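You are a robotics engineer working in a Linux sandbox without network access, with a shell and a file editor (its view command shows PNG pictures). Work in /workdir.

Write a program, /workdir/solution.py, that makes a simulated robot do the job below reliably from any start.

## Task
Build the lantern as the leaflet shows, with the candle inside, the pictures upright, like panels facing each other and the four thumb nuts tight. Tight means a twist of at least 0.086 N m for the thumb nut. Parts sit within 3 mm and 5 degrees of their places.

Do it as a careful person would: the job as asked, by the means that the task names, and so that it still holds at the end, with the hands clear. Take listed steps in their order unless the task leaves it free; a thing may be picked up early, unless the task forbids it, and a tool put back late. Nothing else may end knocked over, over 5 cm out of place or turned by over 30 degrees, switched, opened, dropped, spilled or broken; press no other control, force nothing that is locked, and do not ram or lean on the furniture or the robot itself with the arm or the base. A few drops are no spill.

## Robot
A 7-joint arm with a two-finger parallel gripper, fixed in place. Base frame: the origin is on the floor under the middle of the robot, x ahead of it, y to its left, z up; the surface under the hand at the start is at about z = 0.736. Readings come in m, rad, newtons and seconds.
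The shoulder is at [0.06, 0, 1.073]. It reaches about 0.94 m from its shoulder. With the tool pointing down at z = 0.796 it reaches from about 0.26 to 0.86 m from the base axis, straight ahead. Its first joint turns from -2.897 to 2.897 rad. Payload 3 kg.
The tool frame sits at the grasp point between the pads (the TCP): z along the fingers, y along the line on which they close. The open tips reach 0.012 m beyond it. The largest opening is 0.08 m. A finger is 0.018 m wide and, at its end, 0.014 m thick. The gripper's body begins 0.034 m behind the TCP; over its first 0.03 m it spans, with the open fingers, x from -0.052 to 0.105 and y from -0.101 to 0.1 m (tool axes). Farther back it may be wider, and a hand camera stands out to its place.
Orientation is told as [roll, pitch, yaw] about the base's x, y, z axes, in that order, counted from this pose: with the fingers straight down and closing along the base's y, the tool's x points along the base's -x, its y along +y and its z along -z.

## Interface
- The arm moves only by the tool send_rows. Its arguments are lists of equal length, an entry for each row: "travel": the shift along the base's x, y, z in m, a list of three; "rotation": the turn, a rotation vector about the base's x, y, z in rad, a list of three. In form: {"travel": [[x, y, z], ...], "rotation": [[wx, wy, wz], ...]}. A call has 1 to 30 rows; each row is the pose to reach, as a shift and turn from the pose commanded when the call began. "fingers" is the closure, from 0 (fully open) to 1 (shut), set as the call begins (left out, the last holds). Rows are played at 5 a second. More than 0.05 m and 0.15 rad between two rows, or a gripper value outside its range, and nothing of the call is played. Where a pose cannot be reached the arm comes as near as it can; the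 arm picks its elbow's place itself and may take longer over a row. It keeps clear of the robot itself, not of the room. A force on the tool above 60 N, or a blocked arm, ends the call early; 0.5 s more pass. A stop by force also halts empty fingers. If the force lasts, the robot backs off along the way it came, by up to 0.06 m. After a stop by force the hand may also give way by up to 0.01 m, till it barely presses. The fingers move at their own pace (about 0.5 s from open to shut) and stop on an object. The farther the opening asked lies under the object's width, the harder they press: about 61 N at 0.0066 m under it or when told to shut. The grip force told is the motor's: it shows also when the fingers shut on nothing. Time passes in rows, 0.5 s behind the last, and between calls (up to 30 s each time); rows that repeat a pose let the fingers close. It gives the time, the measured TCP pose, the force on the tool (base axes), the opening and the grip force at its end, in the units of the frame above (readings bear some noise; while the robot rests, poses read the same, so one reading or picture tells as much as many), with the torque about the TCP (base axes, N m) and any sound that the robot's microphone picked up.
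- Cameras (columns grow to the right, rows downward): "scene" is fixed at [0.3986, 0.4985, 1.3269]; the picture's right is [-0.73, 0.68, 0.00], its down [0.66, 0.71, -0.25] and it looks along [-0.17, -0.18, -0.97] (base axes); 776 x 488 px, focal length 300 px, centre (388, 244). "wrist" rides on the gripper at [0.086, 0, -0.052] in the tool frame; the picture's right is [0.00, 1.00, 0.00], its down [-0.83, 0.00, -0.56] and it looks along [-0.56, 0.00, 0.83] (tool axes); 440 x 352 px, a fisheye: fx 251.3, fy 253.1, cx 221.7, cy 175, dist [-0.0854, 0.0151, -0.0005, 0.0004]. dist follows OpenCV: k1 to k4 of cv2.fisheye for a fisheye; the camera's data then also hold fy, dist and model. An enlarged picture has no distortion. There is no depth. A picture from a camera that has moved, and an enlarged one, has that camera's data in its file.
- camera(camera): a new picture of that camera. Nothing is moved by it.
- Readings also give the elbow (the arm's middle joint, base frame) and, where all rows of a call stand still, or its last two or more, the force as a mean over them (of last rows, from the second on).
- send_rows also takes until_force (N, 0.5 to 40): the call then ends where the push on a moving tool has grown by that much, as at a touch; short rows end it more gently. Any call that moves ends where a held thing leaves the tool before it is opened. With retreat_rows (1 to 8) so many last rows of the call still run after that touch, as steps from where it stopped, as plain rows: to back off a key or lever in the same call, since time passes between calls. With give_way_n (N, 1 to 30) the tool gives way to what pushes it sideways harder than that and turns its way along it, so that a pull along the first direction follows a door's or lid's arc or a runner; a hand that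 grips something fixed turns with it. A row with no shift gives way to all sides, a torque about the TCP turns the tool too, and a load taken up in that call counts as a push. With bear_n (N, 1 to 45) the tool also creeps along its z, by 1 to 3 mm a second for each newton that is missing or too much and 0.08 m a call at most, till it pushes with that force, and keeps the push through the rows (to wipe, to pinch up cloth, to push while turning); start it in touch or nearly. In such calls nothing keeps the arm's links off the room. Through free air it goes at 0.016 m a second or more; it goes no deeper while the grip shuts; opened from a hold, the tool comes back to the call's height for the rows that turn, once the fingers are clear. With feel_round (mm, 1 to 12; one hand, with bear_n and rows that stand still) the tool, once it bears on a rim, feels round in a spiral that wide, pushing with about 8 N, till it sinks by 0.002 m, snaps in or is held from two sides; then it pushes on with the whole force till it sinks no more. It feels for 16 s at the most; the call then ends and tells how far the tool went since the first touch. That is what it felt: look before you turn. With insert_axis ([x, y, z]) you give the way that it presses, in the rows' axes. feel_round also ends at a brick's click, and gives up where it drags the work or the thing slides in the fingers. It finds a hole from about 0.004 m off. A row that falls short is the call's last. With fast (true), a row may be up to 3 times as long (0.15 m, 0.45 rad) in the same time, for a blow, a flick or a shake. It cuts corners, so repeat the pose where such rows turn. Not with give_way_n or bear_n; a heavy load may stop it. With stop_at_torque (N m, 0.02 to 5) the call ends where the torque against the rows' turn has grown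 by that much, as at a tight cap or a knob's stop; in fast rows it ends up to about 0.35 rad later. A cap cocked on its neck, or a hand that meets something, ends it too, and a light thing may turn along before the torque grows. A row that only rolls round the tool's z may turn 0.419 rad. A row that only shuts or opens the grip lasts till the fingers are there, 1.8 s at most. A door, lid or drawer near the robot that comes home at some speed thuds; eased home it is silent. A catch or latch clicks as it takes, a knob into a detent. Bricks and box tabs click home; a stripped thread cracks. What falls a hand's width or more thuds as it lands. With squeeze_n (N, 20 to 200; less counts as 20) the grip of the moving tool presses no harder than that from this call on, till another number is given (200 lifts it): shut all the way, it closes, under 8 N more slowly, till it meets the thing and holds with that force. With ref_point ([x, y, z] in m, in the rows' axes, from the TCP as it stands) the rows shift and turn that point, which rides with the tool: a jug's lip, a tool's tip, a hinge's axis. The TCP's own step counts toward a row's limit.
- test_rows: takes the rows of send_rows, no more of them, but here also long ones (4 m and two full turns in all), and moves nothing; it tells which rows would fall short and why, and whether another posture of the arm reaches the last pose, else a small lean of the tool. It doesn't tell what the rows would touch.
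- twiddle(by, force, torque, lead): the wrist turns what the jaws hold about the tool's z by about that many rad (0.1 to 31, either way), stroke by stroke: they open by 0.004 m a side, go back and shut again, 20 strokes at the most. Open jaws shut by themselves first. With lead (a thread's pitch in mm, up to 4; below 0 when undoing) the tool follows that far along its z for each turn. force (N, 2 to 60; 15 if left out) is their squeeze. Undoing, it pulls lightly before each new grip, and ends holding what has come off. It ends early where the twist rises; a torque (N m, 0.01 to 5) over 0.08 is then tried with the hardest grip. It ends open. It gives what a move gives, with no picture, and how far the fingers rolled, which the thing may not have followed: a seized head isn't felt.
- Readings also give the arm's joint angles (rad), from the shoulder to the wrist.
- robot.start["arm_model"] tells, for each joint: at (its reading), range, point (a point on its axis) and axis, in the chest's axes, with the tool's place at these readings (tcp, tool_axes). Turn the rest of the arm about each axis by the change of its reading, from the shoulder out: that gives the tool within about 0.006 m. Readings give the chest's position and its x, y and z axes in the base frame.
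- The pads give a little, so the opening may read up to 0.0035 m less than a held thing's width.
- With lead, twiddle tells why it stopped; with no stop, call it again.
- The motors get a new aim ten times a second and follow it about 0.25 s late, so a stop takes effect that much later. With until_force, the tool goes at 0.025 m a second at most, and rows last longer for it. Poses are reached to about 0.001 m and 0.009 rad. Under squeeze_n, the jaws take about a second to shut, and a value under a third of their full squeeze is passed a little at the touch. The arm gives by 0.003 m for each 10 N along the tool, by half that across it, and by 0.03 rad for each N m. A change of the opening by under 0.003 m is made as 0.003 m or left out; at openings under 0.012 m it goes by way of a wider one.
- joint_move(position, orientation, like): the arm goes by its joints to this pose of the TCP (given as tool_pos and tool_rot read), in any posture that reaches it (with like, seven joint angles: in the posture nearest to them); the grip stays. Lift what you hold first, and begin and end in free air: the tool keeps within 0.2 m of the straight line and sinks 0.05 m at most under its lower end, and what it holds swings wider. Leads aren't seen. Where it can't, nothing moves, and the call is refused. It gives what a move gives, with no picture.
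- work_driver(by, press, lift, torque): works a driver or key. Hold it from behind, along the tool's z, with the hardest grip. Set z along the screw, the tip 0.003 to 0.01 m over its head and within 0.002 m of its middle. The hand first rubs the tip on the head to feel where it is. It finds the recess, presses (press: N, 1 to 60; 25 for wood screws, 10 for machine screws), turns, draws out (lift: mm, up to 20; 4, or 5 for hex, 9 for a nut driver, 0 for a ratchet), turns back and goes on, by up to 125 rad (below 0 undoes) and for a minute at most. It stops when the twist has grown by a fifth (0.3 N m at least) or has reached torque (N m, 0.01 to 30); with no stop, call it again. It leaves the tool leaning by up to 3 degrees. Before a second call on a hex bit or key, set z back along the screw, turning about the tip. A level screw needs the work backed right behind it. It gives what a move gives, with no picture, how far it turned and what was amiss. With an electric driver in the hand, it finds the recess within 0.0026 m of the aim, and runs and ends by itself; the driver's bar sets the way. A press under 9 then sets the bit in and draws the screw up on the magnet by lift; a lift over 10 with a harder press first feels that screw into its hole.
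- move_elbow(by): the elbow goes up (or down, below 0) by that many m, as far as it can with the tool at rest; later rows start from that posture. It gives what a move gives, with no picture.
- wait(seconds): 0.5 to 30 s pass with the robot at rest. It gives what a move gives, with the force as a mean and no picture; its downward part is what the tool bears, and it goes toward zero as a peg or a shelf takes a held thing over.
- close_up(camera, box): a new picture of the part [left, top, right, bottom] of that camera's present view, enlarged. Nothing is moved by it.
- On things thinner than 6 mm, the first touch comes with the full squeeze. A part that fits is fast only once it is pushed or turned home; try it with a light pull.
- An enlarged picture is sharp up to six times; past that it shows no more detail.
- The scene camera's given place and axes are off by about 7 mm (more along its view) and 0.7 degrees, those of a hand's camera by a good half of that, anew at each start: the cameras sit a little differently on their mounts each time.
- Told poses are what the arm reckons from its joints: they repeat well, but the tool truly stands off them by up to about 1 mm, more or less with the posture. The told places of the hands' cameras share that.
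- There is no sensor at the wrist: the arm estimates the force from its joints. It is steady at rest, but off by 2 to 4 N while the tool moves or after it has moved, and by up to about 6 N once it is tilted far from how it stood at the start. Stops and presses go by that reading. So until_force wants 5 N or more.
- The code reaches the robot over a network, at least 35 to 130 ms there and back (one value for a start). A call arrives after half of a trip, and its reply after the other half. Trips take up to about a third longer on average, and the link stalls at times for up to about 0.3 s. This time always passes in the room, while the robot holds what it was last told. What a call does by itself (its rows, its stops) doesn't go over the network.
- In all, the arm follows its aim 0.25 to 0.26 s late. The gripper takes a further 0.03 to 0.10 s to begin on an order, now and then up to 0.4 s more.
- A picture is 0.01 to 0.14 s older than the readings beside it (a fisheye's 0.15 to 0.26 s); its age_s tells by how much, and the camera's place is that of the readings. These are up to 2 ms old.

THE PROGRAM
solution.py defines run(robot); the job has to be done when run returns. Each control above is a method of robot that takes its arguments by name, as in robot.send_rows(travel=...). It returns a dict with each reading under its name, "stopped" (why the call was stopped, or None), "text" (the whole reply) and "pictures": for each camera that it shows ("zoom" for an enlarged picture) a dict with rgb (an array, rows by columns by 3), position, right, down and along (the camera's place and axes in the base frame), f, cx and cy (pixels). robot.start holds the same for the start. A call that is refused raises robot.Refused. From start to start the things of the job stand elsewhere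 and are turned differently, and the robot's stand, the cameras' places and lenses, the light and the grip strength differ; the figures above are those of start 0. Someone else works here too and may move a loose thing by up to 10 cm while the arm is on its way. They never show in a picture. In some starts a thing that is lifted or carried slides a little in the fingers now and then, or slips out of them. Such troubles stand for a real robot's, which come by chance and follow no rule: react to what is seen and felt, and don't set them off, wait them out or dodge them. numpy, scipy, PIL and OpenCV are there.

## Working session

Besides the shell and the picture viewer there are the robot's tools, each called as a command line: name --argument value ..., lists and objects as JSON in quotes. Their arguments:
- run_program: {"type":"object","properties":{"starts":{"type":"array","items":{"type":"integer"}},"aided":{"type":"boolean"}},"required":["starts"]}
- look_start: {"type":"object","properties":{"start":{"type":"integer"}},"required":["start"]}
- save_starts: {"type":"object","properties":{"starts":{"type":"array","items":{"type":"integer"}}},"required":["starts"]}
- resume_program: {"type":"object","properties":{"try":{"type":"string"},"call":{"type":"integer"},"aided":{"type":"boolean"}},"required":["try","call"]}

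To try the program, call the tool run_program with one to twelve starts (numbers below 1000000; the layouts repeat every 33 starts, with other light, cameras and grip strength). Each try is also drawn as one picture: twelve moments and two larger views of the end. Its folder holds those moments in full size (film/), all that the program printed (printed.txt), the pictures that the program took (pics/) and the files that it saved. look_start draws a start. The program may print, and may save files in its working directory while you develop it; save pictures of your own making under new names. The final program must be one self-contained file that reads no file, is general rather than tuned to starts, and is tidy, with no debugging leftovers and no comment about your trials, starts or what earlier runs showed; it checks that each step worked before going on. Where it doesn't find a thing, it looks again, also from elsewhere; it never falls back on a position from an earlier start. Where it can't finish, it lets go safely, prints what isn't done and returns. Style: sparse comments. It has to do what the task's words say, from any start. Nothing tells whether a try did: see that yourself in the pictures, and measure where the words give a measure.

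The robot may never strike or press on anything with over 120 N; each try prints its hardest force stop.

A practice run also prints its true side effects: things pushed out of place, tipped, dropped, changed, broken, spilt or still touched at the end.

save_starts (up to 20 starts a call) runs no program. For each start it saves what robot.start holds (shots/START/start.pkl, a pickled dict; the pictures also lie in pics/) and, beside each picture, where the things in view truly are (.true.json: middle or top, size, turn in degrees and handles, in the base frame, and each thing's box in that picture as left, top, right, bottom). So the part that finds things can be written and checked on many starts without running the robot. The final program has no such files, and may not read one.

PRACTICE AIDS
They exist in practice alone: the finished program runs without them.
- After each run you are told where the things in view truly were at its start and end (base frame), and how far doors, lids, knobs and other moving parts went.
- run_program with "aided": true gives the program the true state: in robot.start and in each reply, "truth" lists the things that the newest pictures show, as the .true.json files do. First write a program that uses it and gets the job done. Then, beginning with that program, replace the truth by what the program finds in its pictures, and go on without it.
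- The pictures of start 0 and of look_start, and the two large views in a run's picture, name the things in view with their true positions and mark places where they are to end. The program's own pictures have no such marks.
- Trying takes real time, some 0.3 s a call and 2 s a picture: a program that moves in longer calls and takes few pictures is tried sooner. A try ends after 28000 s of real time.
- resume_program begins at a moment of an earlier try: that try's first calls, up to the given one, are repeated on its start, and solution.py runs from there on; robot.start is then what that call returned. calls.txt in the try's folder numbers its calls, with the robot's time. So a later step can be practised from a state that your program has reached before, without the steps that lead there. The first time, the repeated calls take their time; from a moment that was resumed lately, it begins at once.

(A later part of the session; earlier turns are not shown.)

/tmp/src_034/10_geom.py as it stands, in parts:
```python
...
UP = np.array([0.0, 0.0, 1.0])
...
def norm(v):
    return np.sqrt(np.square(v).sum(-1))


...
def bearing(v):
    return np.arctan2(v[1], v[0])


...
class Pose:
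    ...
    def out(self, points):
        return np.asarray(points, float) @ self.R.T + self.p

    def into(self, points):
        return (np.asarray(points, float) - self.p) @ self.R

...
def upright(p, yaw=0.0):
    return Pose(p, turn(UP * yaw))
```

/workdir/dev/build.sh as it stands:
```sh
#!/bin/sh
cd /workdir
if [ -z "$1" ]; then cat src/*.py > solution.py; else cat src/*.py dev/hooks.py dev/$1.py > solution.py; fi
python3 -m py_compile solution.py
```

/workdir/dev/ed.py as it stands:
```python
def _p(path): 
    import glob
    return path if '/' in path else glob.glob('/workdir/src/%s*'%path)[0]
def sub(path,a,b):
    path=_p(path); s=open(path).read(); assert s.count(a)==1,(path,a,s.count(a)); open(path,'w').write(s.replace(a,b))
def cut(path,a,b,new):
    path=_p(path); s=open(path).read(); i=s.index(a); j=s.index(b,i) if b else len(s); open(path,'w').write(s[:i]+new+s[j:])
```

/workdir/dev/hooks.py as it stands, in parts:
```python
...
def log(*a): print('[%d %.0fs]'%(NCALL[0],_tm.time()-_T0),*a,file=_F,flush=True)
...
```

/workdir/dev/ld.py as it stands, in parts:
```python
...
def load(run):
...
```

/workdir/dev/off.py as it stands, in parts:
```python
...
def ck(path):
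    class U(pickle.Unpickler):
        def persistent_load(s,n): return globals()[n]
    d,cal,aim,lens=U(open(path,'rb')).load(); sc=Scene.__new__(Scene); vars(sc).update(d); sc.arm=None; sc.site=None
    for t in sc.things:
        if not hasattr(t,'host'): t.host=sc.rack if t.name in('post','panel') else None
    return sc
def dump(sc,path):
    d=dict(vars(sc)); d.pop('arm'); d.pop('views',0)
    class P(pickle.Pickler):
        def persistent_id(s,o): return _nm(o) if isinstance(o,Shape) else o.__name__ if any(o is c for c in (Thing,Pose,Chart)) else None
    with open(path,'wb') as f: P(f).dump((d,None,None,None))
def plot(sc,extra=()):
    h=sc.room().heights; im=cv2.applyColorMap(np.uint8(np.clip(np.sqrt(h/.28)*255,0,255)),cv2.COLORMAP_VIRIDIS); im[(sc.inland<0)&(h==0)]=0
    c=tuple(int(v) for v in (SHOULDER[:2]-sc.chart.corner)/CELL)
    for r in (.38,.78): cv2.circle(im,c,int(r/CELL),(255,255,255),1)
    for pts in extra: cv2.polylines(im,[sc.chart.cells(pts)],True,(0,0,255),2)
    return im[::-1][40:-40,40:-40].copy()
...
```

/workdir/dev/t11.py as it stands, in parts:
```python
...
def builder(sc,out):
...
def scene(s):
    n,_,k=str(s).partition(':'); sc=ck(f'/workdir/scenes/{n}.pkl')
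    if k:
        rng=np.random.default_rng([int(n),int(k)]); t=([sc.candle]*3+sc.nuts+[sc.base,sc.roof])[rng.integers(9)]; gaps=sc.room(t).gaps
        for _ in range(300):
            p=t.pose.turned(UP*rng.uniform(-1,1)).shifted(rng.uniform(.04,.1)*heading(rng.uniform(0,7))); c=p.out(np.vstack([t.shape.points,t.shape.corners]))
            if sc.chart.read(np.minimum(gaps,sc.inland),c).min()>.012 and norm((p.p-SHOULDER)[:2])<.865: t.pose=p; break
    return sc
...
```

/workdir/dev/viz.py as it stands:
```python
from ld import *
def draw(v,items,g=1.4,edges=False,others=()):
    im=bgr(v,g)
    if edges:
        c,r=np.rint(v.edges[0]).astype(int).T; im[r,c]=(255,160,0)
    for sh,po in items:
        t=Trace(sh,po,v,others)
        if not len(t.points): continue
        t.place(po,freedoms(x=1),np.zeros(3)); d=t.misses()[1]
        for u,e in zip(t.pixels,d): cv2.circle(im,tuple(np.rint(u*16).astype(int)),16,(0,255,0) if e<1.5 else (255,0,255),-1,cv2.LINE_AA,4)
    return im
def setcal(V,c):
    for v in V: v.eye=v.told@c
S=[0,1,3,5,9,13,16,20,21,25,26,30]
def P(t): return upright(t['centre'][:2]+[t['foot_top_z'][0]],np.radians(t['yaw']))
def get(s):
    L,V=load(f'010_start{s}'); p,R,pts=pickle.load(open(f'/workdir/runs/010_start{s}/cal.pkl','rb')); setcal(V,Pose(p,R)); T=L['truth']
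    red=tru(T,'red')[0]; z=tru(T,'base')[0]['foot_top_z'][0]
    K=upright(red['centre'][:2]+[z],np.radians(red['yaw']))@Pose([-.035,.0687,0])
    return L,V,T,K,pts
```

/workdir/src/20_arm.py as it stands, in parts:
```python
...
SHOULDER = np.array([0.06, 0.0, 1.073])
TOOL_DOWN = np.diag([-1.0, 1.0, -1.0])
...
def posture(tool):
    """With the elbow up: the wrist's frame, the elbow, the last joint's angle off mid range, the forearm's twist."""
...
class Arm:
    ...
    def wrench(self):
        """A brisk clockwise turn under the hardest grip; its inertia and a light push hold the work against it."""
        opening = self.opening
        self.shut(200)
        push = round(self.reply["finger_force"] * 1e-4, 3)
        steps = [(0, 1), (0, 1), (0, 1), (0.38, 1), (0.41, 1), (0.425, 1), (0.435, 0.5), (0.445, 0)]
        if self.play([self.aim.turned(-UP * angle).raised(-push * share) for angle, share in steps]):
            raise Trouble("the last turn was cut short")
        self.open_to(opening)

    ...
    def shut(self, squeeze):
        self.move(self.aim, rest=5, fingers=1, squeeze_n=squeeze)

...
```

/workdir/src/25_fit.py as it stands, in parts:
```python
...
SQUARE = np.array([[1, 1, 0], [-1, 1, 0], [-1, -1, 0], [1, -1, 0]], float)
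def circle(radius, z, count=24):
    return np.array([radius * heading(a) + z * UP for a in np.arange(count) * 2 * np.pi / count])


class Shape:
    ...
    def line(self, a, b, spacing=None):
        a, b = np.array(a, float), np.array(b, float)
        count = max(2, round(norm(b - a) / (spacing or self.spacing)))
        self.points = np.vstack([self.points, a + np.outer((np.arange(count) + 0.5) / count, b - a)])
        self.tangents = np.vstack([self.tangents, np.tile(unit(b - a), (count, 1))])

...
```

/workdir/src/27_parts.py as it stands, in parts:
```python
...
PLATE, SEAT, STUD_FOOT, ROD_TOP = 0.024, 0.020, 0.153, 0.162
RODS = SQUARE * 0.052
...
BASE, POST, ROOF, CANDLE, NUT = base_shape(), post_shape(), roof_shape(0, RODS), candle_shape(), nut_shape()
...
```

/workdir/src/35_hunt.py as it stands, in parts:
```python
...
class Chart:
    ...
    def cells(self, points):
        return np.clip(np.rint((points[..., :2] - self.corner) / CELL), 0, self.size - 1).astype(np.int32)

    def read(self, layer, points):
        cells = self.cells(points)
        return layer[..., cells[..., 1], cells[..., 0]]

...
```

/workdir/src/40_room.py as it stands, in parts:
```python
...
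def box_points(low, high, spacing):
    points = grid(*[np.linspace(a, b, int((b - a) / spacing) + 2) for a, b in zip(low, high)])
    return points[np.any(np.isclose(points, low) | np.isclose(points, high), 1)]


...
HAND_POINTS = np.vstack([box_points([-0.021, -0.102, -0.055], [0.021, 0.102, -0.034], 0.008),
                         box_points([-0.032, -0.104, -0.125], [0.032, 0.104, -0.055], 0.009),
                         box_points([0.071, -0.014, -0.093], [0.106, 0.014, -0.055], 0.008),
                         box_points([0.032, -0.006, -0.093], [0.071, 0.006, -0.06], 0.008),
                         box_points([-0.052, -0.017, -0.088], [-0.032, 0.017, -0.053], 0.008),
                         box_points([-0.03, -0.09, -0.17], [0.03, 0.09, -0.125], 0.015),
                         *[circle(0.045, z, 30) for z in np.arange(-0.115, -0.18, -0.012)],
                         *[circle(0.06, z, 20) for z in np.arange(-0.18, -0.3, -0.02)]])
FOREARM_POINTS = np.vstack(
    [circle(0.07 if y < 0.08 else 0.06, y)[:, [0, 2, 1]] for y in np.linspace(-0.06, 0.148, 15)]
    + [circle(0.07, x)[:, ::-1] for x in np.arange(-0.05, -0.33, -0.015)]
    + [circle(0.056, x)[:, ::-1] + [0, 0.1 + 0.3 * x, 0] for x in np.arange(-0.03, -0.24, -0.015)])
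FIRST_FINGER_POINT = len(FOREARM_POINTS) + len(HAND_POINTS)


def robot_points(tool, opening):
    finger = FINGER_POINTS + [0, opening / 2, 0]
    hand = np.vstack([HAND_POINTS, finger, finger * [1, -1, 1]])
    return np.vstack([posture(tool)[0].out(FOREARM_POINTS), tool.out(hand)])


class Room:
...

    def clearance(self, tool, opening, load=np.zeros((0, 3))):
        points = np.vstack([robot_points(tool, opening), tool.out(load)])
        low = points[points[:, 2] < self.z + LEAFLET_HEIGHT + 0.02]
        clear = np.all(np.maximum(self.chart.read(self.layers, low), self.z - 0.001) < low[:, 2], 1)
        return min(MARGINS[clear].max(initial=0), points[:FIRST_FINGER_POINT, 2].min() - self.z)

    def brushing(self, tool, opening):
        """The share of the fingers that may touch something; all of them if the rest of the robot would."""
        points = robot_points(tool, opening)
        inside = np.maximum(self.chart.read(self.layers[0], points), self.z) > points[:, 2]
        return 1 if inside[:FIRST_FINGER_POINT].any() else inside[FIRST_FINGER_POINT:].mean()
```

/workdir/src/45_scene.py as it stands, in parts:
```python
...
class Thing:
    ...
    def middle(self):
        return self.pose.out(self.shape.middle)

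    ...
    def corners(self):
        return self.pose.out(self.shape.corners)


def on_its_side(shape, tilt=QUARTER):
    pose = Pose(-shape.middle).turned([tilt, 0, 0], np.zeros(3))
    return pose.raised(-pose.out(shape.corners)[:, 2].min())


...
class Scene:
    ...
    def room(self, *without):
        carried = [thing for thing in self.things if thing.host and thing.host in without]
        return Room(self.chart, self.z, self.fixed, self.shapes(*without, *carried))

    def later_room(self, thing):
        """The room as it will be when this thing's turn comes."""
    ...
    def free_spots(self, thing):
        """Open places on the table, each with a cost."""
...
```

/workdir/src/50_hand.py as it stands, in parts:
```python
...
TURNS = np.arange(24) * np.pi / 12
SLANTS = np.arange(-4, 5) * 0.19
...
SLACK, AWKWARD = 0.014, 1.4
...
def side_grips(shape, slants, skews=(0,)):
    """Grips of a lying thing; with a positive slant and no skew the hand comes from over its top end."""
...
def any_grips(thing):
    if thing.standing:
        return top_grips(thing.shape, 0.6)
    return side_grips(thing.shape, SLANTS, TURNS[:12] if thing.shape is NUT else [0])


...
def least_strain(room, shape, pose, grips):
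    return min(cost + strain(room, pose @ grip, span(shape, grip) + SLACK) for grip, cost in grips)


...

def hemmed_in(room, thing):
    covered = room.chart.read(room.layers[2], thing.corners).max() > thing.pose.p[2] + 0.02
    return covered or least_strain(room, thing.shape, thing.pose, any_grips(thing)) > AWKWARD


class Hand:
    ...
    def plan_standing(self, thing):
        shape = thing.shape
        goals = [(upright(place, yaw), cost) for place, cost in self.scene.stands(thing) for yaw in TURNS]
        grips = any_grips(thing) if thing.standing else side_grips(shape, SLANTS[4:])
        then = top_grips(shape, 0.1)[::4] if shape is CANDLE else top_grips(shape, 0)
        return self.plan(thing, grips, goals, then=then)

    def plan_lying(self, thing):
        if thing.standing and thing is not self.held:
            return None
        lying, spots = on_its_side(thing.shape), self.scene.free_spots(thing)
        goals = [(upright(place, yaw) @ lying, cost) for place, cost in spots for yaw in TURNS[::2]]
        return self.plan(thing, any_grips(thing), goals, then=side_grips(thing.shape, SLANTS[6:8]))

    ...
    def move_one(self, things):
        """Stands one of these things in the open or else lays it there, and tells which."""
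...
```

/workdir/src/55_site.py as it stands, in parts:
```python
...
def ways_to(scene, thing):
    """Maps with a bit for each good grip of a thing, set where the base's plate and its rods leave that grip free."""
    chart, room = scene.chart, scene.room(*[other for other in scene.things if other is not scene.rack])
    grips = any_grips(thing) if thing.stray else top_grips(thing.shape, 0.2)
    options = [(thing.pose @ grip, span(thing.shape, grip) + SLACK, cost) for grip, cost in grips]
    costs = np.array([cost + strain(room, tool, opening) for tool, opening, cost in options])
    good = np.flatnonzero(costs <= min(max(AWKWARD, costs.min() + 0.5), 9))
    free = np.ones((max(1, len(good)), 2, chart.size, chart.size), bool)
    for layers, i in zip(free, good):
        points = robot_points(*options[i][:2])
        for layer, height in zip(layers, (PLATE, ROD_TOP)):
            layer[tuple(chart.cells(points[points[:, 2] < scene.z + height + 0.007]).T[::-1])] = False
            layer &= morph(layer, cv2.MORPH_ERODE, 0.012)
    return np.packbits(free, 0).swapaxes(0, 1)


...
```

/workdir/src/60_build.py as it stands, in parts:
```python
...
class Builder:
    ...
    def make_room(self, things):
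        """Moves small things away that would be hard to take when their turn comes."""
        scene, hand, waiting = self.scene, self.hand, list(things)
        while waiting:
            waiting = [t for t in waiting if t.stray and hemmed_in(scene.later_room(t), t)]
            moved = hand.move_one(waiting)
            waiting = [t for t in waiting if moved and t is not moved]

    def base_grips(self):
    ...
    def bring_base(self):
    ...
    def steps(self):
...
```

```bash
cd /workdir/dev; cat > lean.py <<'E'
from off import *
import re
def dense(g):
    return np.vstack([circle((0.062 if y < 0.08 else 0.052)+g, y,200)[:, [0, 2, 1]] for y in np.arange(-0.06, 0.148, .002)]
    + [circle(0.06+g, x,200)[:, ::-1] for x in np.arange(-0.05, -0.33, -0.002)]
    + [circle(0.048+g, x,200)[:, ::-1] + [0, 0.1 + 0.3 * x, 0] for x in np.arange(-0.03, -0.24, -0.002)])
for r in ['042_start1077','042_start1083','048_start1091']:
    L=pickle.load(open(f'/workdir/runs/{r}/log.pkl','rb'))
    b=[t for t in L['truth'] if 'base' in t['name']][0]; B=upright(np.array(b['centre'])-UP*.081,np.radians(b['yaw']))
    for n,t in L['texts']:
        if 'leant' in t:
            p,rot=[eval(re.search(k+r': (\[.*?\])',t).group(1)) for k in('tool_pos','tool_rot')]
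            tool=Pose(p,Rotation.from_euler('xyz',rot).as_matrix()@TOOL_DOWN); W=posture(tool)[0]
            tops=B.out(RODS+UP*ROD_TOP); loc=W.into(tops); P=W.out(dense(0))
            under=[(P[norm((P-q)[:,:2])<.004,2].min(initial=9)-q[2])*1e3 for q in tops]; i=np.argmin(under)
            print(r,n,re.search(r'up to \d+',t).group(0),'loc',(loc[i]*1e3).round(),'model gap',np.round(under),re.search(r'joint angles: (.*)',t).group(1))
E
timeout 200 python3 lean.py
```

```text
042_start1077 71 up to 7 loc [ 38.   8. -28.] model gap [8107.   74.   17.  -15.] [-1.023, 1.173, 0.326, 1.131, -0.606, 0.784, -2.103]
042_start1077 73 up to 9 loc [ 38.   8. -29.] model gap [8107.   74.   17.  -15.] [-1.023, 1.175, 0.326, 1.129, -0.6, 0.789, -2.098]
042_start1077 75 up to 19 loc [ 37.   8. -29.] model gap [8107.   76.   19.  -16.] [-1.023, 1.178, 0.33, 1.122, -0.597, 0.798, -2.103]
042_start1077 77 up to 9 loc [ 55.  12. -52.] model gap [8107.  106.   49.   14.] [-1.035, 1.112, 0.34, 1.169, -0.585, 0.822, -2.108]
042_start1083 97 up to 26 loc [ 33. 141.  20.] model gap [ -6. -43.  31. -39.] [0.609, 1.004, -0.229, 1.529, 0.213, 0.269, 0.183]
048_start1091 54 up to 12 loc [ -6.  44. -52.] model gap [  -3.  -14.   51. 8096.] [0.792, 1.304, 0.141, 0.819, -0.276, 0.857, 0.546]
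048_start1091 56 up to 14 loc [ -6.  44. -51.] model gap [  -4.  -15.   50. 8096.] [0.791, 1.307, 0.145, 0.813, -0.276, 0.864, 0.532]
048_start1091 59 up to 9 loc [  3.  46. -67.] model gap [  15.    4.   68. 8096.] [0.785, 1.251, 0.147, 0.867, -0.274, 0.867, 0.536]
048_start1091 91 up to 17 loc [ -3.  45. -56.] model gap [  -0.   -9.   50. 8096.] [0.665, 1.326, 0.387, 0.824, -0.503, 0.869, 0.332]
048_start1091 93 up to 29 loc [ -2.  45. -54.] model gap [   1.  -11.   50. 8096.] [0.665, 1.311, 0.38, 0.85, -0.508, 0.862, 0.353]
048_start1091 96 up to 21 loc [  8.  46. -66.] model gap [  17.    4.   64. 8096.] [0.653, 1.264, 0.384, 0.899, -0.506, 0.869, 0.356]
```

```bash
cd /workdir; cp /tmp/40_old.py src/40_room.py; PYTHONPATH=dev python3 - <<'E'
from ed import *
sub('40','''                         box_points([-0.052, -0.017, -0.088], [-0.032, 0.017, -0.053], 0.008),
                         box_points([-0.03, -0.09, -0.17], [0.03, 0.09, -0.125], 0.015),
                         *[circle(0.045, z, 30) for z in np.arange(-0.115, -0.18, -0.012)],
                         *[circle(0.06, z, 20) for z in np.arange(-0.18, -0.3, -0.02)]])
FOREARM_POINTS = np.vstack(
    [circle(0.062 if y < 0.08 else 0.052, y)[:, [0, 2, 1]] for y in np.linspace(-0.06, 0.148, 15)]
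    + [circle(0.06, x)[:, ::-1] for x in np.arange(-0.05, -0.33, -0.015)]
    + [circle(0.048, x)[:, ::-1] + [0, 0.1 + 0.3 * x, 0] for x in np.arange(-0.03, -0.24, -0.015)])
FIRST_FINGER_POINT = len(FOREARM_POINTS) + len(HAND_POINTS)
''','''                         box_points([-0.052, -0.017, -0.088], [-0.032, 0.017, -0.053], 0.008),
                         *[circle(0.045, z, 36) for z in np.arange(-0.115, -0.18, -0.008)]])
WRIST_POINTS = np.vstack([box_points([-0.03, -0.09, -0.17], [0.03, 0.09, -0.125], 0.014),
                          *[circle(0.06, z, 28) for z in np.arange(-0.18, -0.29, -0.0125)]])
FOREARM_POINTS = np.vstack(
    [circle(0.062 if y < 0.08 else 0.052, y, 28)[:, [0, 2, 1]] for y in np.linspace(-0.06, 0.148, 17)]
    + [circle(0.06, x, 28)[:, ::-1] for x in np.arange(-0.05, -0.33, -0.013)]
    + [circle(0.048, x, 28)[:, ::-1] + [0, 0.1 + 0.3 * x, 0] for x in np.arange(-0.03, -0.24, -0.013)])
FIRST_HAND_POINT = len(FOREARM_POINTS) + len(WRIST_POINTS)
FIRST_FINGER_POINT = FIRST_HAND_POINT + len(HAND_POINTS)
''')
sub('40','hand = np.vstack([HAND_POINTS, finger,','hand = np.vstack([WRIST_POINTS, HAND_POINTS, finger,')
sub('40','''    def clearance(self, tool, opening, load=np.zeros((0, 3))):
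        points = np.vstack([robot_points(tool, opening), tool.out(load)])
''','''    def bars_arm(self, points):
        """The arm's points lie far apart, so they get a margin that lets no rod pass between them."""
        return np.any(self.chart.read(self.layers[2], points[:FIRST_HAND_POINT]) > points[:FIRST_HAND_POINT, 2])

    def clearance(self, tool, opening, load=np.zeros((0, 3))):
        points = np.vstack([robot_points(tool, opening), tool.out(load)])
        if self.bars_arm(points):
            return 0
''')
sub('40','return 1 if inside[:FIRST_FINGER_POINT].any() else','return 1 if self.bars_arm(points) or inside[:FIRST_FINGER_POINT].any() else')
sub('20','''        """A brisk clockwise turn under the hardest grip; its inertia and a light push hold the work against it."""
        opening = self.opening
        self.shut(200)''','''        """A brisk clockwise turn till the pads slip; its inertia and a light push hold the work against it."""
        opening = self.opening
        self.shut(40)''')
E
grep -n "HAND_POINTS\|FOREARM_POINTS\|squeeze\|\.shut(" src/*.py
dev/build.sh e0; cd dev; time OMP_NUM_THREADS=1 timeout 570 python3 t11.py 0 1 2 3 4 5 6 7 8 9 10 11 12 13 14 15 16 17 18 19 20 21 22 23 25 26 27 28 29 30 31 32
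```

```text
src/20_arm.py:240:        self.shut(40)
src/20_arm.py:276:    def shut(self, squeeze):
src/20_arm.py:277:        self.move(self.aim, rest=5, fingers=1, squeeze_n=squeeze)
src/40_room.py:71:HAND_POINTS = np.vstack([box_points([-0.021, -0.102, -0.055], [0.021, 0.102, -0.034], 0.008),
src/40_room.py:79:FOREARM_POINTS = np.vstack(
src/40_room.py:83:FIRST_HAND_POINT = len(FOREARM_POINTS) + len(WRIST_POINTS)
src/40_room.py:84:FIRST_FINGER_POINT = FIRST_HAND_POINT + len(HAND_POINTS)
src/40_room.py:89:    hand = np.vstack([WRIST_POINTS, HAND_POINTS, finger, finger * [1, -1, 1]])
src/40_room.py:90:    return np.vstack([posture(tool)[0].out(FOREARM_POINTS), tool.out(hand)])
src/50_hand.py:142:        arm.shut(40 if shape is CANDLE else 200)
1 18 moves 21 early cacan1n3 tight 6 SHORT15
0 18 moves 21 early baca tight 6 
2 19 moves 22 early n3baca tight 5 SHORT20
3 21 moves 24 early bacaca tight 4 
5 14 moves 20 early ca tight 4 
4 24 moves 21 early n1n3baca tight 6 
7 13 moves 20 early ca tight 5 SHORT6
6 29 moves 23 early can0n1baca tight 6 
8 28 moves 24 early can2bacan3 tight 5 
9 29 moves 23 early can2baca tight 5 
10 23 moves 22 early baca tight 4 
11 28 moves 22 early can2baca tight 5 
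12 24 moves 24 early n0n1bacaca tight 4 
14 28 moves 23 early n0n1n2bacan3 tight 4 
13 39 moves 23 early n0n1n2n3baca tight 6 SHORT4
15 22 moves 23 early n3baca tight 4 
16 23 moves 22 early n2baca tight 4 
18 13 moves 19 early ca tight 4 
17 18 moves 22 early n1n3baca tight 7 
19 16 moves 20 early can0n3 tight 5 
21 24 moves 23 early n3bacan2 tight 4 SHORT22
20 43 moves 24 early can0n2n3baca tight 4 
22 15 moves 21 early can0n2 tight 4 
23 15 moves 19 early can2 tight 5 
25 23 moves 22 early baca tight 4 
26 27 moves 22 early n2bacan0 tight 8 
27 19 moves 22 early can0n2 tight 5 
28 16 moves 21 early ca tight 4 SHORT12
29 35 moves 24 early n0n1n2bacaca tight 4 SHORT9
30 45 moves 25 early n3bacan0n2n3baca tight 3 TROUBLE0 no way to tak; TROUBLE1 no way to tak; TROUBLE2 no way to tak; TROUBLE3 no way to tak; TROUBLE4 no way to tak; STUCK
31 22 moves 23 early n1n2baca tight 4 
32 20 moves 21 early baca tight 5 
real	6m23.485s
user	12m20.788s
sys	0m3.113s
```

```bash
cd /workdir/dev; FULL=1 OMP_NUM_THREADS=1 timeout 570 python3 t11.py 30 2 21; python3 - <<'E'
from off import *
sc=ck('/workdir/scenes/30.pkl')
for t in sc.things:
    if t.name in('nut','base','candle','roof'): print(t.name,t.middle.round(3),round(norm((t.middle-SHOULDER)[:2]),3),np.degrees(bearing(t.pose.axis)).round(), np.degrees(t.pose.yaw).round())
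a=cv2.imread('/workdir/v/a.png'); b=plot(sc); b=cv2.resize(b,(a.shape[0],a.shape[0])); cv2.imwrite('/workdir/v/a.png',np.hstack([b,a[:,:a.shape[0],::1]]))
E
```

```text
2 20 SHORT20 n3(11°,14>11°,14 h35 d133 LIE) bas(3°,34>3°,34 h25 d112 up) can(0°,34>0°,14) | n1(0°,14>90°,2 h30 d246 up) n3(44°,8>46°,4 h30 d156 up) n0(33°,8>33°,34 h133 d303 LIE) n0(44°,19>46°,4 h40 d324 up) n2(22°,8>22°,28 h114 d137 LIE) n2(44°,8>46°,4 h30 d296 up) 
21 24 SHORT22 n3(11°,8>11°,8 h175 d232 LIE) bas(3°,34>3°,34 h25 d163 up) can(0°,22>0°,14) n2(0°,8>0°,34 h36 d92 LIE) | n2(11°,22>79°,4 h60 d287 up) n3(11°,22>79°,4 h100 d367 up) n0(22°,8>22°,14 h34 d111 LIE) n0(11°,22>79°,4 h60 d305 up) n1(33°,8>33°,14 h33 d139 LIE) n1(11°,22>79°,4 h40 d235 up) 
30 47 n3(22°,4>22°,14 h94 d143 LIE) bas(9°,34>9°,22 h25 d20 up) can(0°,34>0°,14 h62 d252 up) n0(22°,22>22°,14 h34 d111 LIE) n2(0°,34>0°,4 h56 d376 LIE) n3(11°,14>11°,8 h75 d66 LIE) bas(9°,22>9°,34 h35 d232 up) can(0°,14>0°,14) | n2(44°,14>46°,4 h30 d328 up) n3(11°,4>79°,4 h40 d242 up) n1(0°,8>0°,14 h36 d48 LIE) n1(11°,14>79°,4 h40 d281 up) TROUBLE0 no way to tak; lan(0°,34>0°,34 h25 d120 up) TROUBLE1 no way to tak; TROUBLE2 no way to tak; TROUBLE3 no way to tak; TROUBLE4 no way to tak; STUCK
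base [ 0.632 -0.662  0.827] 0.875 0.0 15.0
roof [ 0.35  -0.44   0.768] 0.527 0.0 6.0
candle [ 0.386 -0.644  0.779] 0.722 0.0 -11.0
nut [ 0.468 -0.727  0.755] 0.834 33.0 123.0
nut [ 0.444 -0.387  0.755] 0.545 114.0 -156.0
nut [ 0.383 -0.697  0.755] 0.768 -175.0 -85.0
nut [ 0.471 -0.683  0.755] 0.797 85.0 175.0
```

View /workdir/v/a.png

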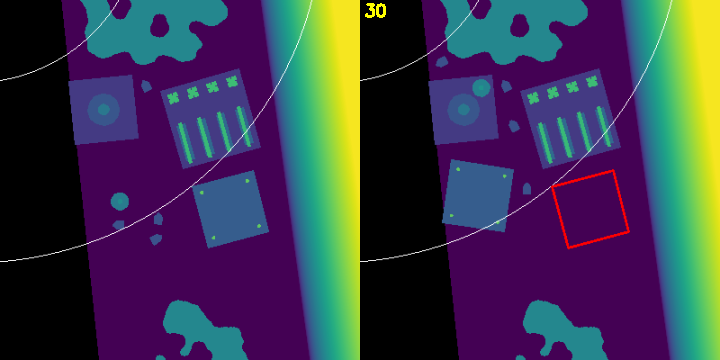

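```bash
cd /workdir; cat src/45_scene.py
```

```text
# ---------------------------------------------------------------- what stands where

SURE, LIKELY, STILL_THERE, FAINT = 0.55, 0.46, 0.38, 0.31
EYE_HEIGHT = 0.43


class Thing:
    def __init__(self, name, shape, pose, host=None):
        self.name, self.shape, self.pose, self.host = name, shape, pose, host

    @property
    def standing(self):
        return self.pose.tilt < 0.3

    @property
    def stray(self):
        """A small part that may be moved about until its turn comes."""
        return not self.host and (self.shape in (NUT, CANDLE) or self.shape is POST and not self.standing)

    @property
    def middle(self):
        return self.pose.out(self.shape.middle)

    @property
    def corners(self):
        return self.pose.out(self.shape.corners)


def on_its_side(shape, tilt=QUARTER):
    pose = Pose(-shape.middle).turned([tilt, 0, 0], np.zeros(3))
    return pose.raised(-pose.out(shape.corners)[:, 2].min())


RESTS = {RACK: [(Pose(), 2 * np.pi)],
         BASE: [(Pose(), QUARTER)],
         ROOF: [(Pose(), QUARTER)],
         LANTERN: [(Pose(), QUARTER)],
         NUT: [(on_its_side(NUT), 2 * np.pi), (Pose(), 0.01), (on_its_side(NUT, ON_CONE), 2 * np.pi)],
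         CANDLE: [(Pose(), 0.01), (on_its_side(CANDLE), 2 * np.pi)],
         POST: [(on_its_side(POST), np.pi), (Pose(), QUARTER)],
         PANEL: [(on_its_side(PANEL), np.pi)]}


def sliding(shape, pose, distance, dz=0.0):
    """The freedoms of a thing that rests on a level surface."""
    standing = pose.tilt < 0.3
    hinges = pose.R.T[:{POST: 2, PANEL: 1}.get(shape, 0) * standing]
    spin = min(0.3, distance / norm((pose.out(shape.corners) - pose.out(shape.middle))[:, :2]).max())
    if standing and shape in (NUT, CANDLE):
        spin = 0
    return np.vstack([freedoms(distance, distance, dz, rz=spin), turning(hinges, 0.03)])


def red_spots(view, z, grey, ratio):
    """Areas and places of the patches in a picture where red outweighs the other colours by that ratio."""
    red, green, blue = np.moveaxis((view.smooth + 3) / grey, -1, 0)
    mask = np.uint8((red > ratio * np.maximum(green, blue)) & (red > 0.35))
    mask = cv2.morphologyEx(mask, cv2.MORPH_CLOSE, np.ones((15, 15)))
    _, _, stats, middles = cv2.connectedComponentsWithStats(mask)
    spots = view.on_level(middles[1:], z)
    areas = stats[1:, cv2.CC_STAT_AREA] * (view.eye.into(spots)[:, 2] / view.f) ** 2
    return [(area, spot) for area, spot in zip(areas, spots) if area > 0.0005 and norm(spot - SHOULDER) < 1]


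def colour_at(points, views, others=()):
    colours = [view.colours(points[in_sight(view, points, others)]) for view in views]
    return np.median(np.vstack(colours + [np.ones(3)]), 0)


def finger_colour(view):
    """The fingers are grey, so they show the colour cast."""
    points = grid([0.0105], view.opening / 2 + np.array([0.018, 0.021]), [-0.02, -0.016, -0.012])
    return np.median(view.in_hand().colours(np.vstack([points, points * [1, -1, 1]])), 0) + 1


def camera_over(place, yaw, pitch):
    tool = tool_pose([0, 0, 0], yaw, heading(yaw + QUARTER) * pitch)
    tool = tool.shifted(place - tool.out(MOUNT.p))
    outward, distance = heading(bearing(tool.p - SHOULDER)), norm((tool.p - SHOULDER)[:2])
    return within_reach(tool.shifted(outward * (0.02 + max(0, 0.38 - distance)))).shifted(-0.02 * outward)


def camera_facing(point, place, pitch):
    middle = middle_yaw(place)
    return camera_over(place, middle + np.clip(wrap(bearing(point - place) - middle), -2.5, 2.5), pitch)


class Scene:
    VIEWPOINTS = [(-0.21, -0.16, 0.1), (-0.19, 0.13, 0.1), (0.05, 0.2, 0.1),
                  (0.22, 0.11, 0.1), (0.19, -0.16, 0.1), (0, -0.06, 0.3)]
    TILES = [(45, 25, 235, 215), (208, 25, 398, 215), (125, 140, 319, 325)]

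    def __init__(self, arm):
        self.arm, self.z, self.things, self.site = arm, 0.736, [], None
        rack, views = self.find_rack()
        self.middle, self.facing = rack.out([0.11, -0.1, 0]), rack.yaw
        self.chart = Chart(self.middle, 0.48)
        self.views = views = views + self.survey(self.middle)
        arm.open_to(0.016)
        arm.glide(arm.aim)
        arm.correction, points = calibrate(views, arm.look(arm.tool.out([0.009, 0, 0.002]), 0.028))
        for view in views:
            view.eye = view.told @ arm.correction
        for _ in range(2):
            guesses = hunt(FULL_RACK, Pose(), 2 * np.pi, views, self.chart, self.z, 3)
            fits = [fit(FULL_RACK, at, views, sliding(RACK, at, 0.006, 0.012), step=0.002, tries=2) for at in guesses]
            rack, share = best_of(fits)
            if share < FAINT:
                raise Trouble("the rack is not where it was")
            self.z = rack.p[2]
        self.rack = self.add("rack", RACK, rack)
        self.posts = [self.add("post", POST, rack @ place, self.rack) for place in RACK_POSTS]
        self.panels = [self.add("panel", PANEL, rack @ place, self.rack) for place in RACK_PANELS]
        for part in self.posts + self.panels:
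            part.pose = self.match(part, part.pose, 0.003)[0]
        face = grid([-0.03, 0.03], [0], [0.09, 0.1, 0.11])
        self.panels.sort(key=lambda p: np.divide(*colour_at(p.pose.out(face), views, self.shapes(p))[1::-1]))
        self.base, self.roof, self.candle = self.add("base", BASE), self.add("roof", ROOF), self.add("candle", CANDLE)
        self.nuts = [self.add("nut", NUT) for _ in RODS]
        for group in [self.base], [self.roof], [self.candle], self.nuts:
            self.find(group, self.middle)
            self.z = self.base.pose.p[2]
        self.inland, clutter = table_and_clutter(self.chart, views, self.z + 0.006, self.shapes())
        self.fixed = leaflet_heights(self.chart, points, rack)
        self.fixed[large_parts(clutter & (self.fixed == 0), 0.0015)] = CLUTTER_HEIGHT

    def add(self, name, shape, pose=None, host=None):
        self.things.append(Thing(name, shape, pose, host))
        return self.things[-1]

    def move(self, thing, pose):
        for other in self.things:
            if other.host is thing:
                other.pose = pose @ thing.pose.inv() @ other.pose
        thing.pose = pose

    def close_lantern(self):
        """With its roof on, the lantern counts as one thing."""
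        self.things = [thing for thing in self.things if thing.host is not self.base]
        self.base.name, self.base.shape = "lantern", LANTERN

    def beside_base(self):
        return [t for t in self.things if t is not self.rack and np.abs(self.base.pose.into(t.middle)[:2]).max() > 0.07]

    def shapes(self, *without):
        return [(thing.shape, thing.pose) for thing in self.things if thing.pose and thing not in without]

    def room(self, *without):
        carried = [thing for thing in self.things if thing.host and thing.host in without]
        return Room(self.chart, self.z, self.fixed, self.shapes(*without, *carried))

    def later_room(self, thing):
        """The room as it will be when this thing's turn comes."""
        site = self.site or self.base.pose
        shapes = self.shapes(thing, self.base) + [(BASE, site)]
        if thing.shape is NUT:
            shapes = [(other.shape, other.pose) for other in self.nuts + [self.rack] if other is not thing]
            shapes += [(LANTERN, site)] + [(NUT, site @ Pose(rod + UP * ROOF_TOP)) for rod in RODS]
        return Room(self.chart, self.z, self.fixed, shapes)

    def free_spots(self, thing):
        """Open places on the table, each with a cost."""
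        steps, radius = np.arange(-0.3, 0.31, 0.01), norm(thing.shape.corners[:, :2]).max() + 0.02
        places = grid(self.middle[0] + steps, self.middle[1] + steps, [self.z])
        gap = self.chart.read(np.minimum(self.room(thing).gaps, self.later_room(thing).gaps), places)
        inland = self.chart.read(self.inland, places)
        cost = 0.02 / np.clip(gap, 0.01, 0.07) + 0.04 / np.clip(inland, 0.01, 0.12) + norm(places - thing.middle)
        cost += 8 * np.maximum(0, norm((places - SHOULDER)[:, :2]) - 0.74)
        cost += 4 * np.maximum(0, 0.2 - norm(places - (self.site or self.base.pose).p))
        cost[np.minimum(gap, inland) < radius] = 99
        spots, least = [], cost.min()
        while len(spots) < 70 and cost.min() < 99:
            spots.append((places[cost.argmin()], cost.min() - least))
            cost[norm(places - spots[-1][0]) < 0.021] = 99
        return spots

    def stands(self, thing):
        """Places where a thing can be stood; a lying nut needs the height of the fitted roof for that."""
        if thing.shape is NUT and not thing.standing:
            eaves = self.base.pose.out(circle(0.053, ROOF_TOP, 4))
            return [(place, 0) for place in eaves if self.base.shape is LANTERN]
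        corners = self.roof.pose.out(SQUARE * 0.044 + UP * ROOF_PLATE)
        return self.free_spots(thing) + [(place, 0.5) for place in corners if thing.shape is CANDLE]

    def find_rack(self):
        """Looks along the table for the red panels, then checks that they stand in the rack."""
        arm, overviews = self.arm, []
        ahead = bearing(arm.tool.p - SHOULDER)
        arm.glide(arm.aim.at_height(self.z + 0.37))
        arm.untwist()
        for sweep, ratio in ([0, 0.7, -0.7], 2.2), ([-1.4, -0.35, 0.35, 1.4], 2), ([], 1.6):
            for yaw in np.clip(ahead + np.array(sweep), -1.9, 1.9):
                place = SHOULDER + 0.44 * heading(yaw) + 0.02 * UP
                halfway = arm.aim.turned(UP * (yaw - bearing(arm.aim.p - SHOULDER)) / 2, SHOULDER)
                arm.glide(halfway, tool_pose(place, yaw, -0.2 * heading(yaw + QUARTER)))
                overviews.append(arm.shoot([70, 40, 374, 250]))
            self.grey = np.median([finger_colour(view) for view in overviews], 0)
            spots = [spot for view in overviews for spot in red_spots(view, self.z + 0.08, self.grey, ratio)]
            for _, spot in sorted(spots, key=lambda s: -s[0])[:4]:
                views = []
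                for yaw in bearing(spot - SHOULDER) + np.array([-0.7, 0.7]):
                    arm.glide(camera_over(spot + 0.36 * UP - 0.17 * heading(yaw), yaw, 0.3))
                    views.append(arm.look(spot, 0.22))
                fits = [fit(FULL_RACK, guess, [view], freedoms(0.008, 0.008, 0.015, rz=0.05), step=0.003, tries=2)
                        for view in views
                        for guess in hunt(FULL_RACK, Pose(), 2 * np.pi, [view], Chart(spot, 0.28), self.z, 12)]
                pose, share = best_of(fits)
                if share > 0.55:
                    return pose, views
        raise Trouble("the rack was not found")

    def survey(self, middle):
        views, around = [], upright(middle, self.facing).at_height(self.z)
        self.arm.glide(self.arm.aim.at_height(self.z + 0.36))
        for x, y, pitch in self.VIEWPOINTS:
            self.arm.glide(camera_facing(middle, around.out([x, y, EYE_HEIGHT]), pitch))
            views += [self.arm.shoot(tile) for tile in self.TILES]
            self.arm.raise_elbow()
        return views

    def match(self, thing, guess, distance, tries=2, views=None):
        """Fits a thing, with all that it carries, to these views or else to the last survey."""
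        others = [(t.shape, guess @ thing.pose.inv() @ t.pose if t.host is thing else t.pose)
                  for t in self.things if t.pose and t is not thing]
        free = sliding(thing.shape, guess, distance, 0.003 * (thing.shape is BASE or bool(views)))
        return fit(thing.shape, guess, views or self.views, free, others, thing.shape.middle, step=0.0018, tries=tries)

    def match_any_turn(self, thing, guess, views=None):
        if thing.shape is NUT and guess.tilt > 0.3:
            turned = [guess.turned(UP * yaw, guess.out(UP * NUT_RADIUS)) for yaw in np.arange(10) * np.pi / 5]
            return best_of(self.match(thing, pose, 0.005, 1, views) for pose in turned)
        if thing.shape in (BASE, LANTERN, RACK) and thing.pose:
            guess = guess.turned(UP * np.rint(wrap(thing.pose.yaw - guess.yaw) / QUARTER) * QUARTER)
        return self.match(thing, guess, 0.005, 2, views)

    def inspect(self, thing, guess):
        """Fits a doubtful find to enlarged pictures from three sides."""
        middle, views = guess.out(thing.shape.middle), []
        for place in middle * [1, 1, 0] + circle(0.12, self.z + EYE_HEIGHT, 3):
            self.arm.glide(camera_facing(middle, place, 0.3))
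            views.append(self.arm.look(guess.out(thing.shape.corners), 0.02))
        return self.match_any_turn(thing, guess, views)

    def looks_like_nut(self, thing, guess):
        spot = guess.out(UP * (NUT_RADIUS if guess.tilt > 0.3 else 0.019))
        colour = colour_at(spot + circle(0.004, 0, 8), self.views, [(self.base.shape, self.base.pose)])
        red, green, blue = colour / self.grey
        return green > 1.55 * blue and 0.45 < green / red < 1.05 and self.match(thing, guess, 0.004, 1)[1] > FAINT

    def sightings(self, thing, resting, period, z):
        """Fitted poses of things like this one in the last survey."""
        shape, found = thing.shape, []
        for guess in hunt(shape, resting, period, self.views, self.chart, z, 300 if shape is NUT else 6):
            middle = guess.out(shape.middle)
            again = any(share > 0.5 and norm(pose.out(shape.middle) - middle) < 0.014 for pose, share in found)
            known = again or self.taken(middle, thing)
            borne = z == self.z or self.taken([*middle[:2], z - 0.004], thing)
            if borne and not known and (shape is not NUT or self.looks_like_nut(thing, guess)):
                found.append(self.match_any_turn(thing, guess))
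        return found

    def taken(self, point, thing):
        others = [t for t in self.things if t.pose and t is not thing and t.host is not thing]
        return any(t.shape.holds(t.pose.into(point), 0.001) for t in others)

    def candidates(self, things):
        """Poses that these like things may have, the likeliest first."""
        levels = [0, BOARD, PLATE, BOARD + SLOT] if things[0].shape in (NUT, CANDLE, POST) else [0]
        if self.base.shape is LANTERN:
            levels = [ROOF_TOP if level == PLATE else level for level in levels]
        found = [self.match(thing, thing.pose, 0.006) for thing in things if thing.pose]
        for level, (resting, period) in itertools.product(levels, RESTS[things[0].shape]):
            found += self.sightings(things[0], resting, period, self.z + level)
            if sum(share > SURE for _, share in found) >= len(things):
                break
        return sorted(found, key=lambda f: -f[1])

    def find(self, things, near):
        """Locates like things, with new surveys from other places if need be."""
        missing, middle = list(things), things[0].shape.middle
        for place in [None, near + 0.05 * heading(self.facing), *(self.middle + circle(0.14, 0, 3))]:
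            if place is not None:
                self.views = self.survey(place)
            for pose, share in self.candidates(missing)[:len(missing) + 3]:
                if missing and FAINT < share < SURE and not self.taken(pose.out(middle), missing[0]):
                    pose, share = self.inspect(missing[0], pose)
                if missing and share > LIKELY and not self.taken(pose.out(middle), missing[0]):
                    missing[0].host = None
                    self.move(missing.pop(0), pose)
            if not missing:
                return
        raise Trouble(f"a {missing[0].name} was not found")

    def look_again(self):
        near = self.arm.tool.p
        self.views = self.survey(self.middle)
        for thing in self.things:
            if thing.host is not self.base:
                pose, share = self.match(thing, thing.pose, 0.006)
                if share > LIKELY:
                    self.move(thing, pose)
                else:
                    self.find([thing], near)
```

```bash
cd /workdir; PYTHONPATH=dev python3 - <<'E'
from ed import *
sub('60','''        scene, hand, waiting = self.scene, self.hand, list(things)
        while waiting:
            waiting = [t for t in waiting if t.stray and hemmed_in(scene.later_room(t), t)]
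            moved = hand.move_one(waiting)
            waiting = [t for t in waiting if moved and t is not moved]
''','''        for limit in (AWKWARD, 2 * AWKWARD):
            waiting = things
            while waiting:
                waiting = [t for t in waiting if t.stray and hemmed_in(self.scene.later_room(t), t, limit)]
                moved = self.hand.move_one(waiting)
                waiting = [t for t in waiting if moved and t is not moved]
''')
sub('50','def hemmed_in(room, thing):','def hemmed_in(room, thing, limit):')
sub('50','any_grips(thing)) > AWKWARD','any_grips(thing)) > limit')
E
dev/build.sh e0; cd dev; (OMP_NUM_THREADS=1 timeout 1800 python3 t11.py 30 30:1 30:2 30:3 0 1 2 3 4 5 6 7 8 9 10 11 12 13 14 15 16 17 18 19 20 21 22 23 25 26 27 28 29 31 32 > /tmp/dry1.txt 2>&1); cat /tmp/dry1.txt
```

```text
30:1 44 moves 25 early bacan0n2n3baca tight 6 
30 58 moves 26 early n3bacan0n2n3n0baca tight 3 TROUBLE0 no way to tak; TROUBLE1 no way to tak; TROUBLE2 no way to tak; TROUBLE3 no way to tak; TROUBLE4 no way to tak; STUCK
30:2 40 moves 25 early bacan0n2n3baca tight 6 SHORT6
0 21 moves 21 early baca tight 6 
30:3 52 moves 26 early n0bacan0n2n3baca tight 6 
1 20 moves 21 early cacan1n3 tight 6 SHORT15
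2 23 moves 22 early n3baca tight 5 SHORT20
3 25 moves 24 early bacaca tight 4 
4 28 moves 21 early n1n3baca tight 6 
5 16 moves 20 early ca tight 4 
7 15 moves 20 early ca tight 5 SHORT6
6 34 moves 23 early can0n1baca tight 6 
8 33 moves 24 early can2bacan3 tight 5 
9 34 moves 23 early can2baca tight 5 
10 27 moves 22 early baca tight 4 
11 32 moves 22 early can2baca tight 5 
12 28 moves 24 early n0n1bacaca tight 4 
14 34 moves 23 early n0n1n2bacan3 tight 4 
13 46 moves 23 early n0n1n2n3baca tight 6 SHORT4
15 27 moves 23 early n3baca tight 4 
16 28 moves 22 early n2baca tight 4 
18 15 moves 19 early ca tight 4 
17 22 moves 22 early n1n3baca tight 7 
19 18 moves 20 early can0n3 tight 5 
21 27 moves 23 early n3bacan2 tight 4 SHORT22
20 49 moves 24 early can0n2n3baca tight 4 
22 18 moves 21 early can0n2 tight 4 
23 17 moves 19 early can2 tight 5 
25 26 moves 22 early baca tight 4 
26 30 moves 22 early n2bacan0 tight 8 
27 21 moves 22 early can0n2 tight 5 
28 18 moves 21 early ca tight 4 SHORT12
31 25 moves 23 early n1n2baca tight 4 
29 40 moves 24 early n0n1n2bacaca tight 4 SHORT9
32 24 moves 21 early baca tight 5 
```

```bash
cd /workdir/dev; cat > t30.py <<'E'
from t11 import *
sc=scene(sys.argv[1]); out=[]; b=builder(sc,out); ims=[]
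pl=b.hand.plan_lying
def spy(t):
    r=pl(t)
    if t.shape is NUT and r:
        im=cv2.resize(plot(sc,[(sc.site or sc.base.pose).out(SQUARE*.07)]),None,fx=2,fy=2); later=sc.later_room(t); th=side_grips(NUT,SLANTS[6:8]); sp=sc.free_spots(t)
        def px(c): q=sc.chart.cells(c); return (2*int(q[0]-40),2*int(sc.chart.size-1-q[1]-40))
        for p,c in sp:
            s=min(least_strain(later,NUT,upright(p,y)@on_its_side(NUT),th) for y in TURNS[::2])
            cv2.circle(im,px(p),3,(255,255,255) if s<1.4 else (0,255,255) if s<9 else (0,0,255),-1)
        cv2.line(im,px(t.middle),px(r[1].p),(0,255,0),1); ims.append(im[:600,80:640]); print(sc.nuts.index(t),len(sp),flush=True)
    return r
b.hand.plan_lying=spy
b.bring_base()
cv2.imwrite('/workdir/v/a.png',cv2.resize(np.hstack(ims[-4:]),None,fx=.7,fy=.7))
E
OMP_NUM_THREADS=1 timeout 400 python3 t30.py 30
```

```text
3 70
0 70
2 70
3 70
0 70
```

View /workdir/v/a.png

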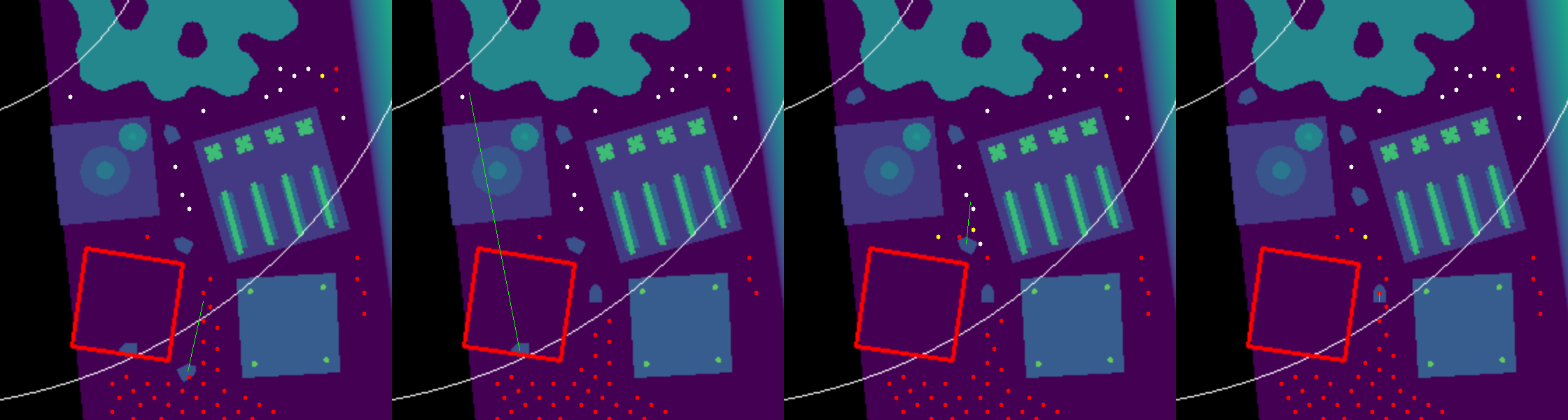

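```bash
cd /workdir/dev; cat > t31.py <<'E'
from t11 import *
sc=scene(sys.argv[1]); out=[]; b=builder(sc,out); ims=[]
for nm,act,args in b.steps():
    try: act(*args)
    except Trouble as e: break
dump(sc,'/tmp/stuck.pkl'); ims.append(plot(sc)); n=[n for n in sc.nuts if not n.host][0]
for k in range(2):
    del out[:]; b.bring_base(); print(out); ims.append(plot(sc)); print(least_strain(sc.room(n),NUT,n.pose,any_grips(n)), n.middle, sc.base.pose.p, b.hand.plan_standing(n), b.hand.plan_lying(n))
lo,hi=ways_to(sc,n); m=np.unpackbits(hi,0).sum(0); print(m.max()); ims.append(cv2.cvtColor(np.uint8(m*255/m.max())[::-1][40:-40,40:-40].copy(),cv2.COLOR_GRAY2BGR))
cv2.imwrite('/workdir/v/a.png',np.hstack(ims))
E
OMP_NUM_THREADS=1 timeout 400 python3 t31.py 30
```

```text
['lan(0°,34', '>0°,34 h25 d120 up)']
inf [ 0.4906 -0.6157  0.7545] [ 0.3918 -0.5119  0.7457] None None
[]
inf [ 0.4906 -0.6157  0.7545] [ 0.3918 -0.5119  0.7457] None None
80
```

View /workdir/v/a.png

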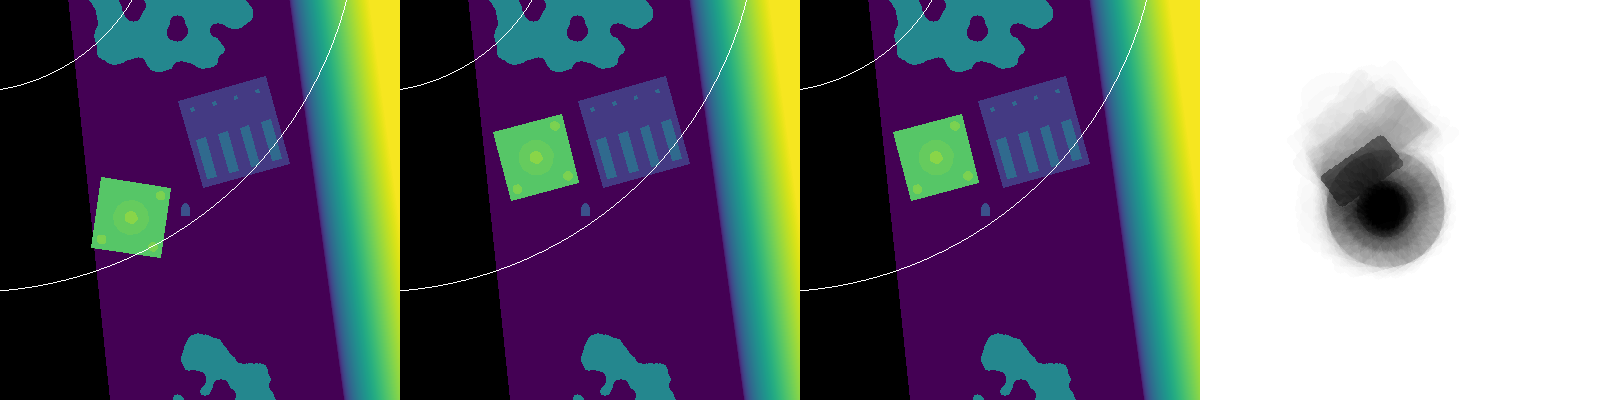

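```bash
cd /workdir; PYTHONPATH=dev python3 - <<'E'
from ed import *
sub('60','''        for limit in (AWKWARD, 2 * AWKWARD):
            waiting = things
            while waiting:
                waiting = [t for t in waiting if t.stray and hemmed_in(self.scene.later_room(t), t, limit)]
                moved = self.hand.move_one(waiting)
                waiting = [t for t in waiting if moved and t is not moved]
''','''        while things:
            things = [t for t in things if t.stray and hemmed_in(self.scene.later_room(t), t)]
            moved = self.hand.move_one(things)
            things = [t for t in things if moved and t is not moved]
''')
sub('50','def hemmed_in(room, thing, limit):','def hemmed_in(room, thing):')
sub('50','any_grips(thing)) > limit','any_grips(thing)) > AWKWARD')
sub('55','zip(layers, (PLATE, ROD_TOP))','zip(layers, (PLATE, scene.base.shape.corners[:, 2].max()))')
sub('55',"the base's plate and its rods leave","the base's plate and its top leave")
E
dev/build.sh e0; cd dev; OMP_NUM_THREADS=1 timeout 400 python3 t31.py 30; FULL=1 OMP_NUM_THREADS=1 timeout 300 python3 t11.py 30
```

```text
['lan(0°,34', '>0°,34 h25 d160 up)']
0.796271696183597 [ 0.4906 -0.6157  0.7545] [ 0.3818 -0.4719  0.7457] None (<ld.Pose object at 0x7fa0f69e75f0>, <ld.Pose object at 0x7fa0f6968590>)
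[]
0.796271696183597 [ 0.4906 -0.6157  0.7545] [ 0.3818 -0.4719  0.7457] None (<ld.Pose object at 0x7fa0f69ceff0>, <ld.Pose object at 0x7fa0f695f890>)
80
30 54 n3(22°,4>22°,14 h94 d143 LIE) bas(9°,34>9°,22 h25 d20 up) can(0°,34>0°,14 h62 d252 up) n0(22°,22>22°,14 h34 d111 LIE) n2(0°,34>0°,4 h56 d376 LIE) n3(11°,14>11°,8 h75 d66 LIE) bas(9°,22>9°,34 h35 d232 up) can(0°,14>0°,14) | n2(44°,14>46°,4 h30 d328 up) n3(11°,4>79°,4 h40 d242 up) n1(0°,8>0°,14 h36 d48 LIE) n1(11°,14>79°,4 h40 d281 up) TROUBLE0 no way to tak; lan(0°,34>0°,34 h25 d160 up) n0(11°,8>11°,8 h85 d152 LIE) n0(22°,8>68°,2 h50 d223 up) 
```

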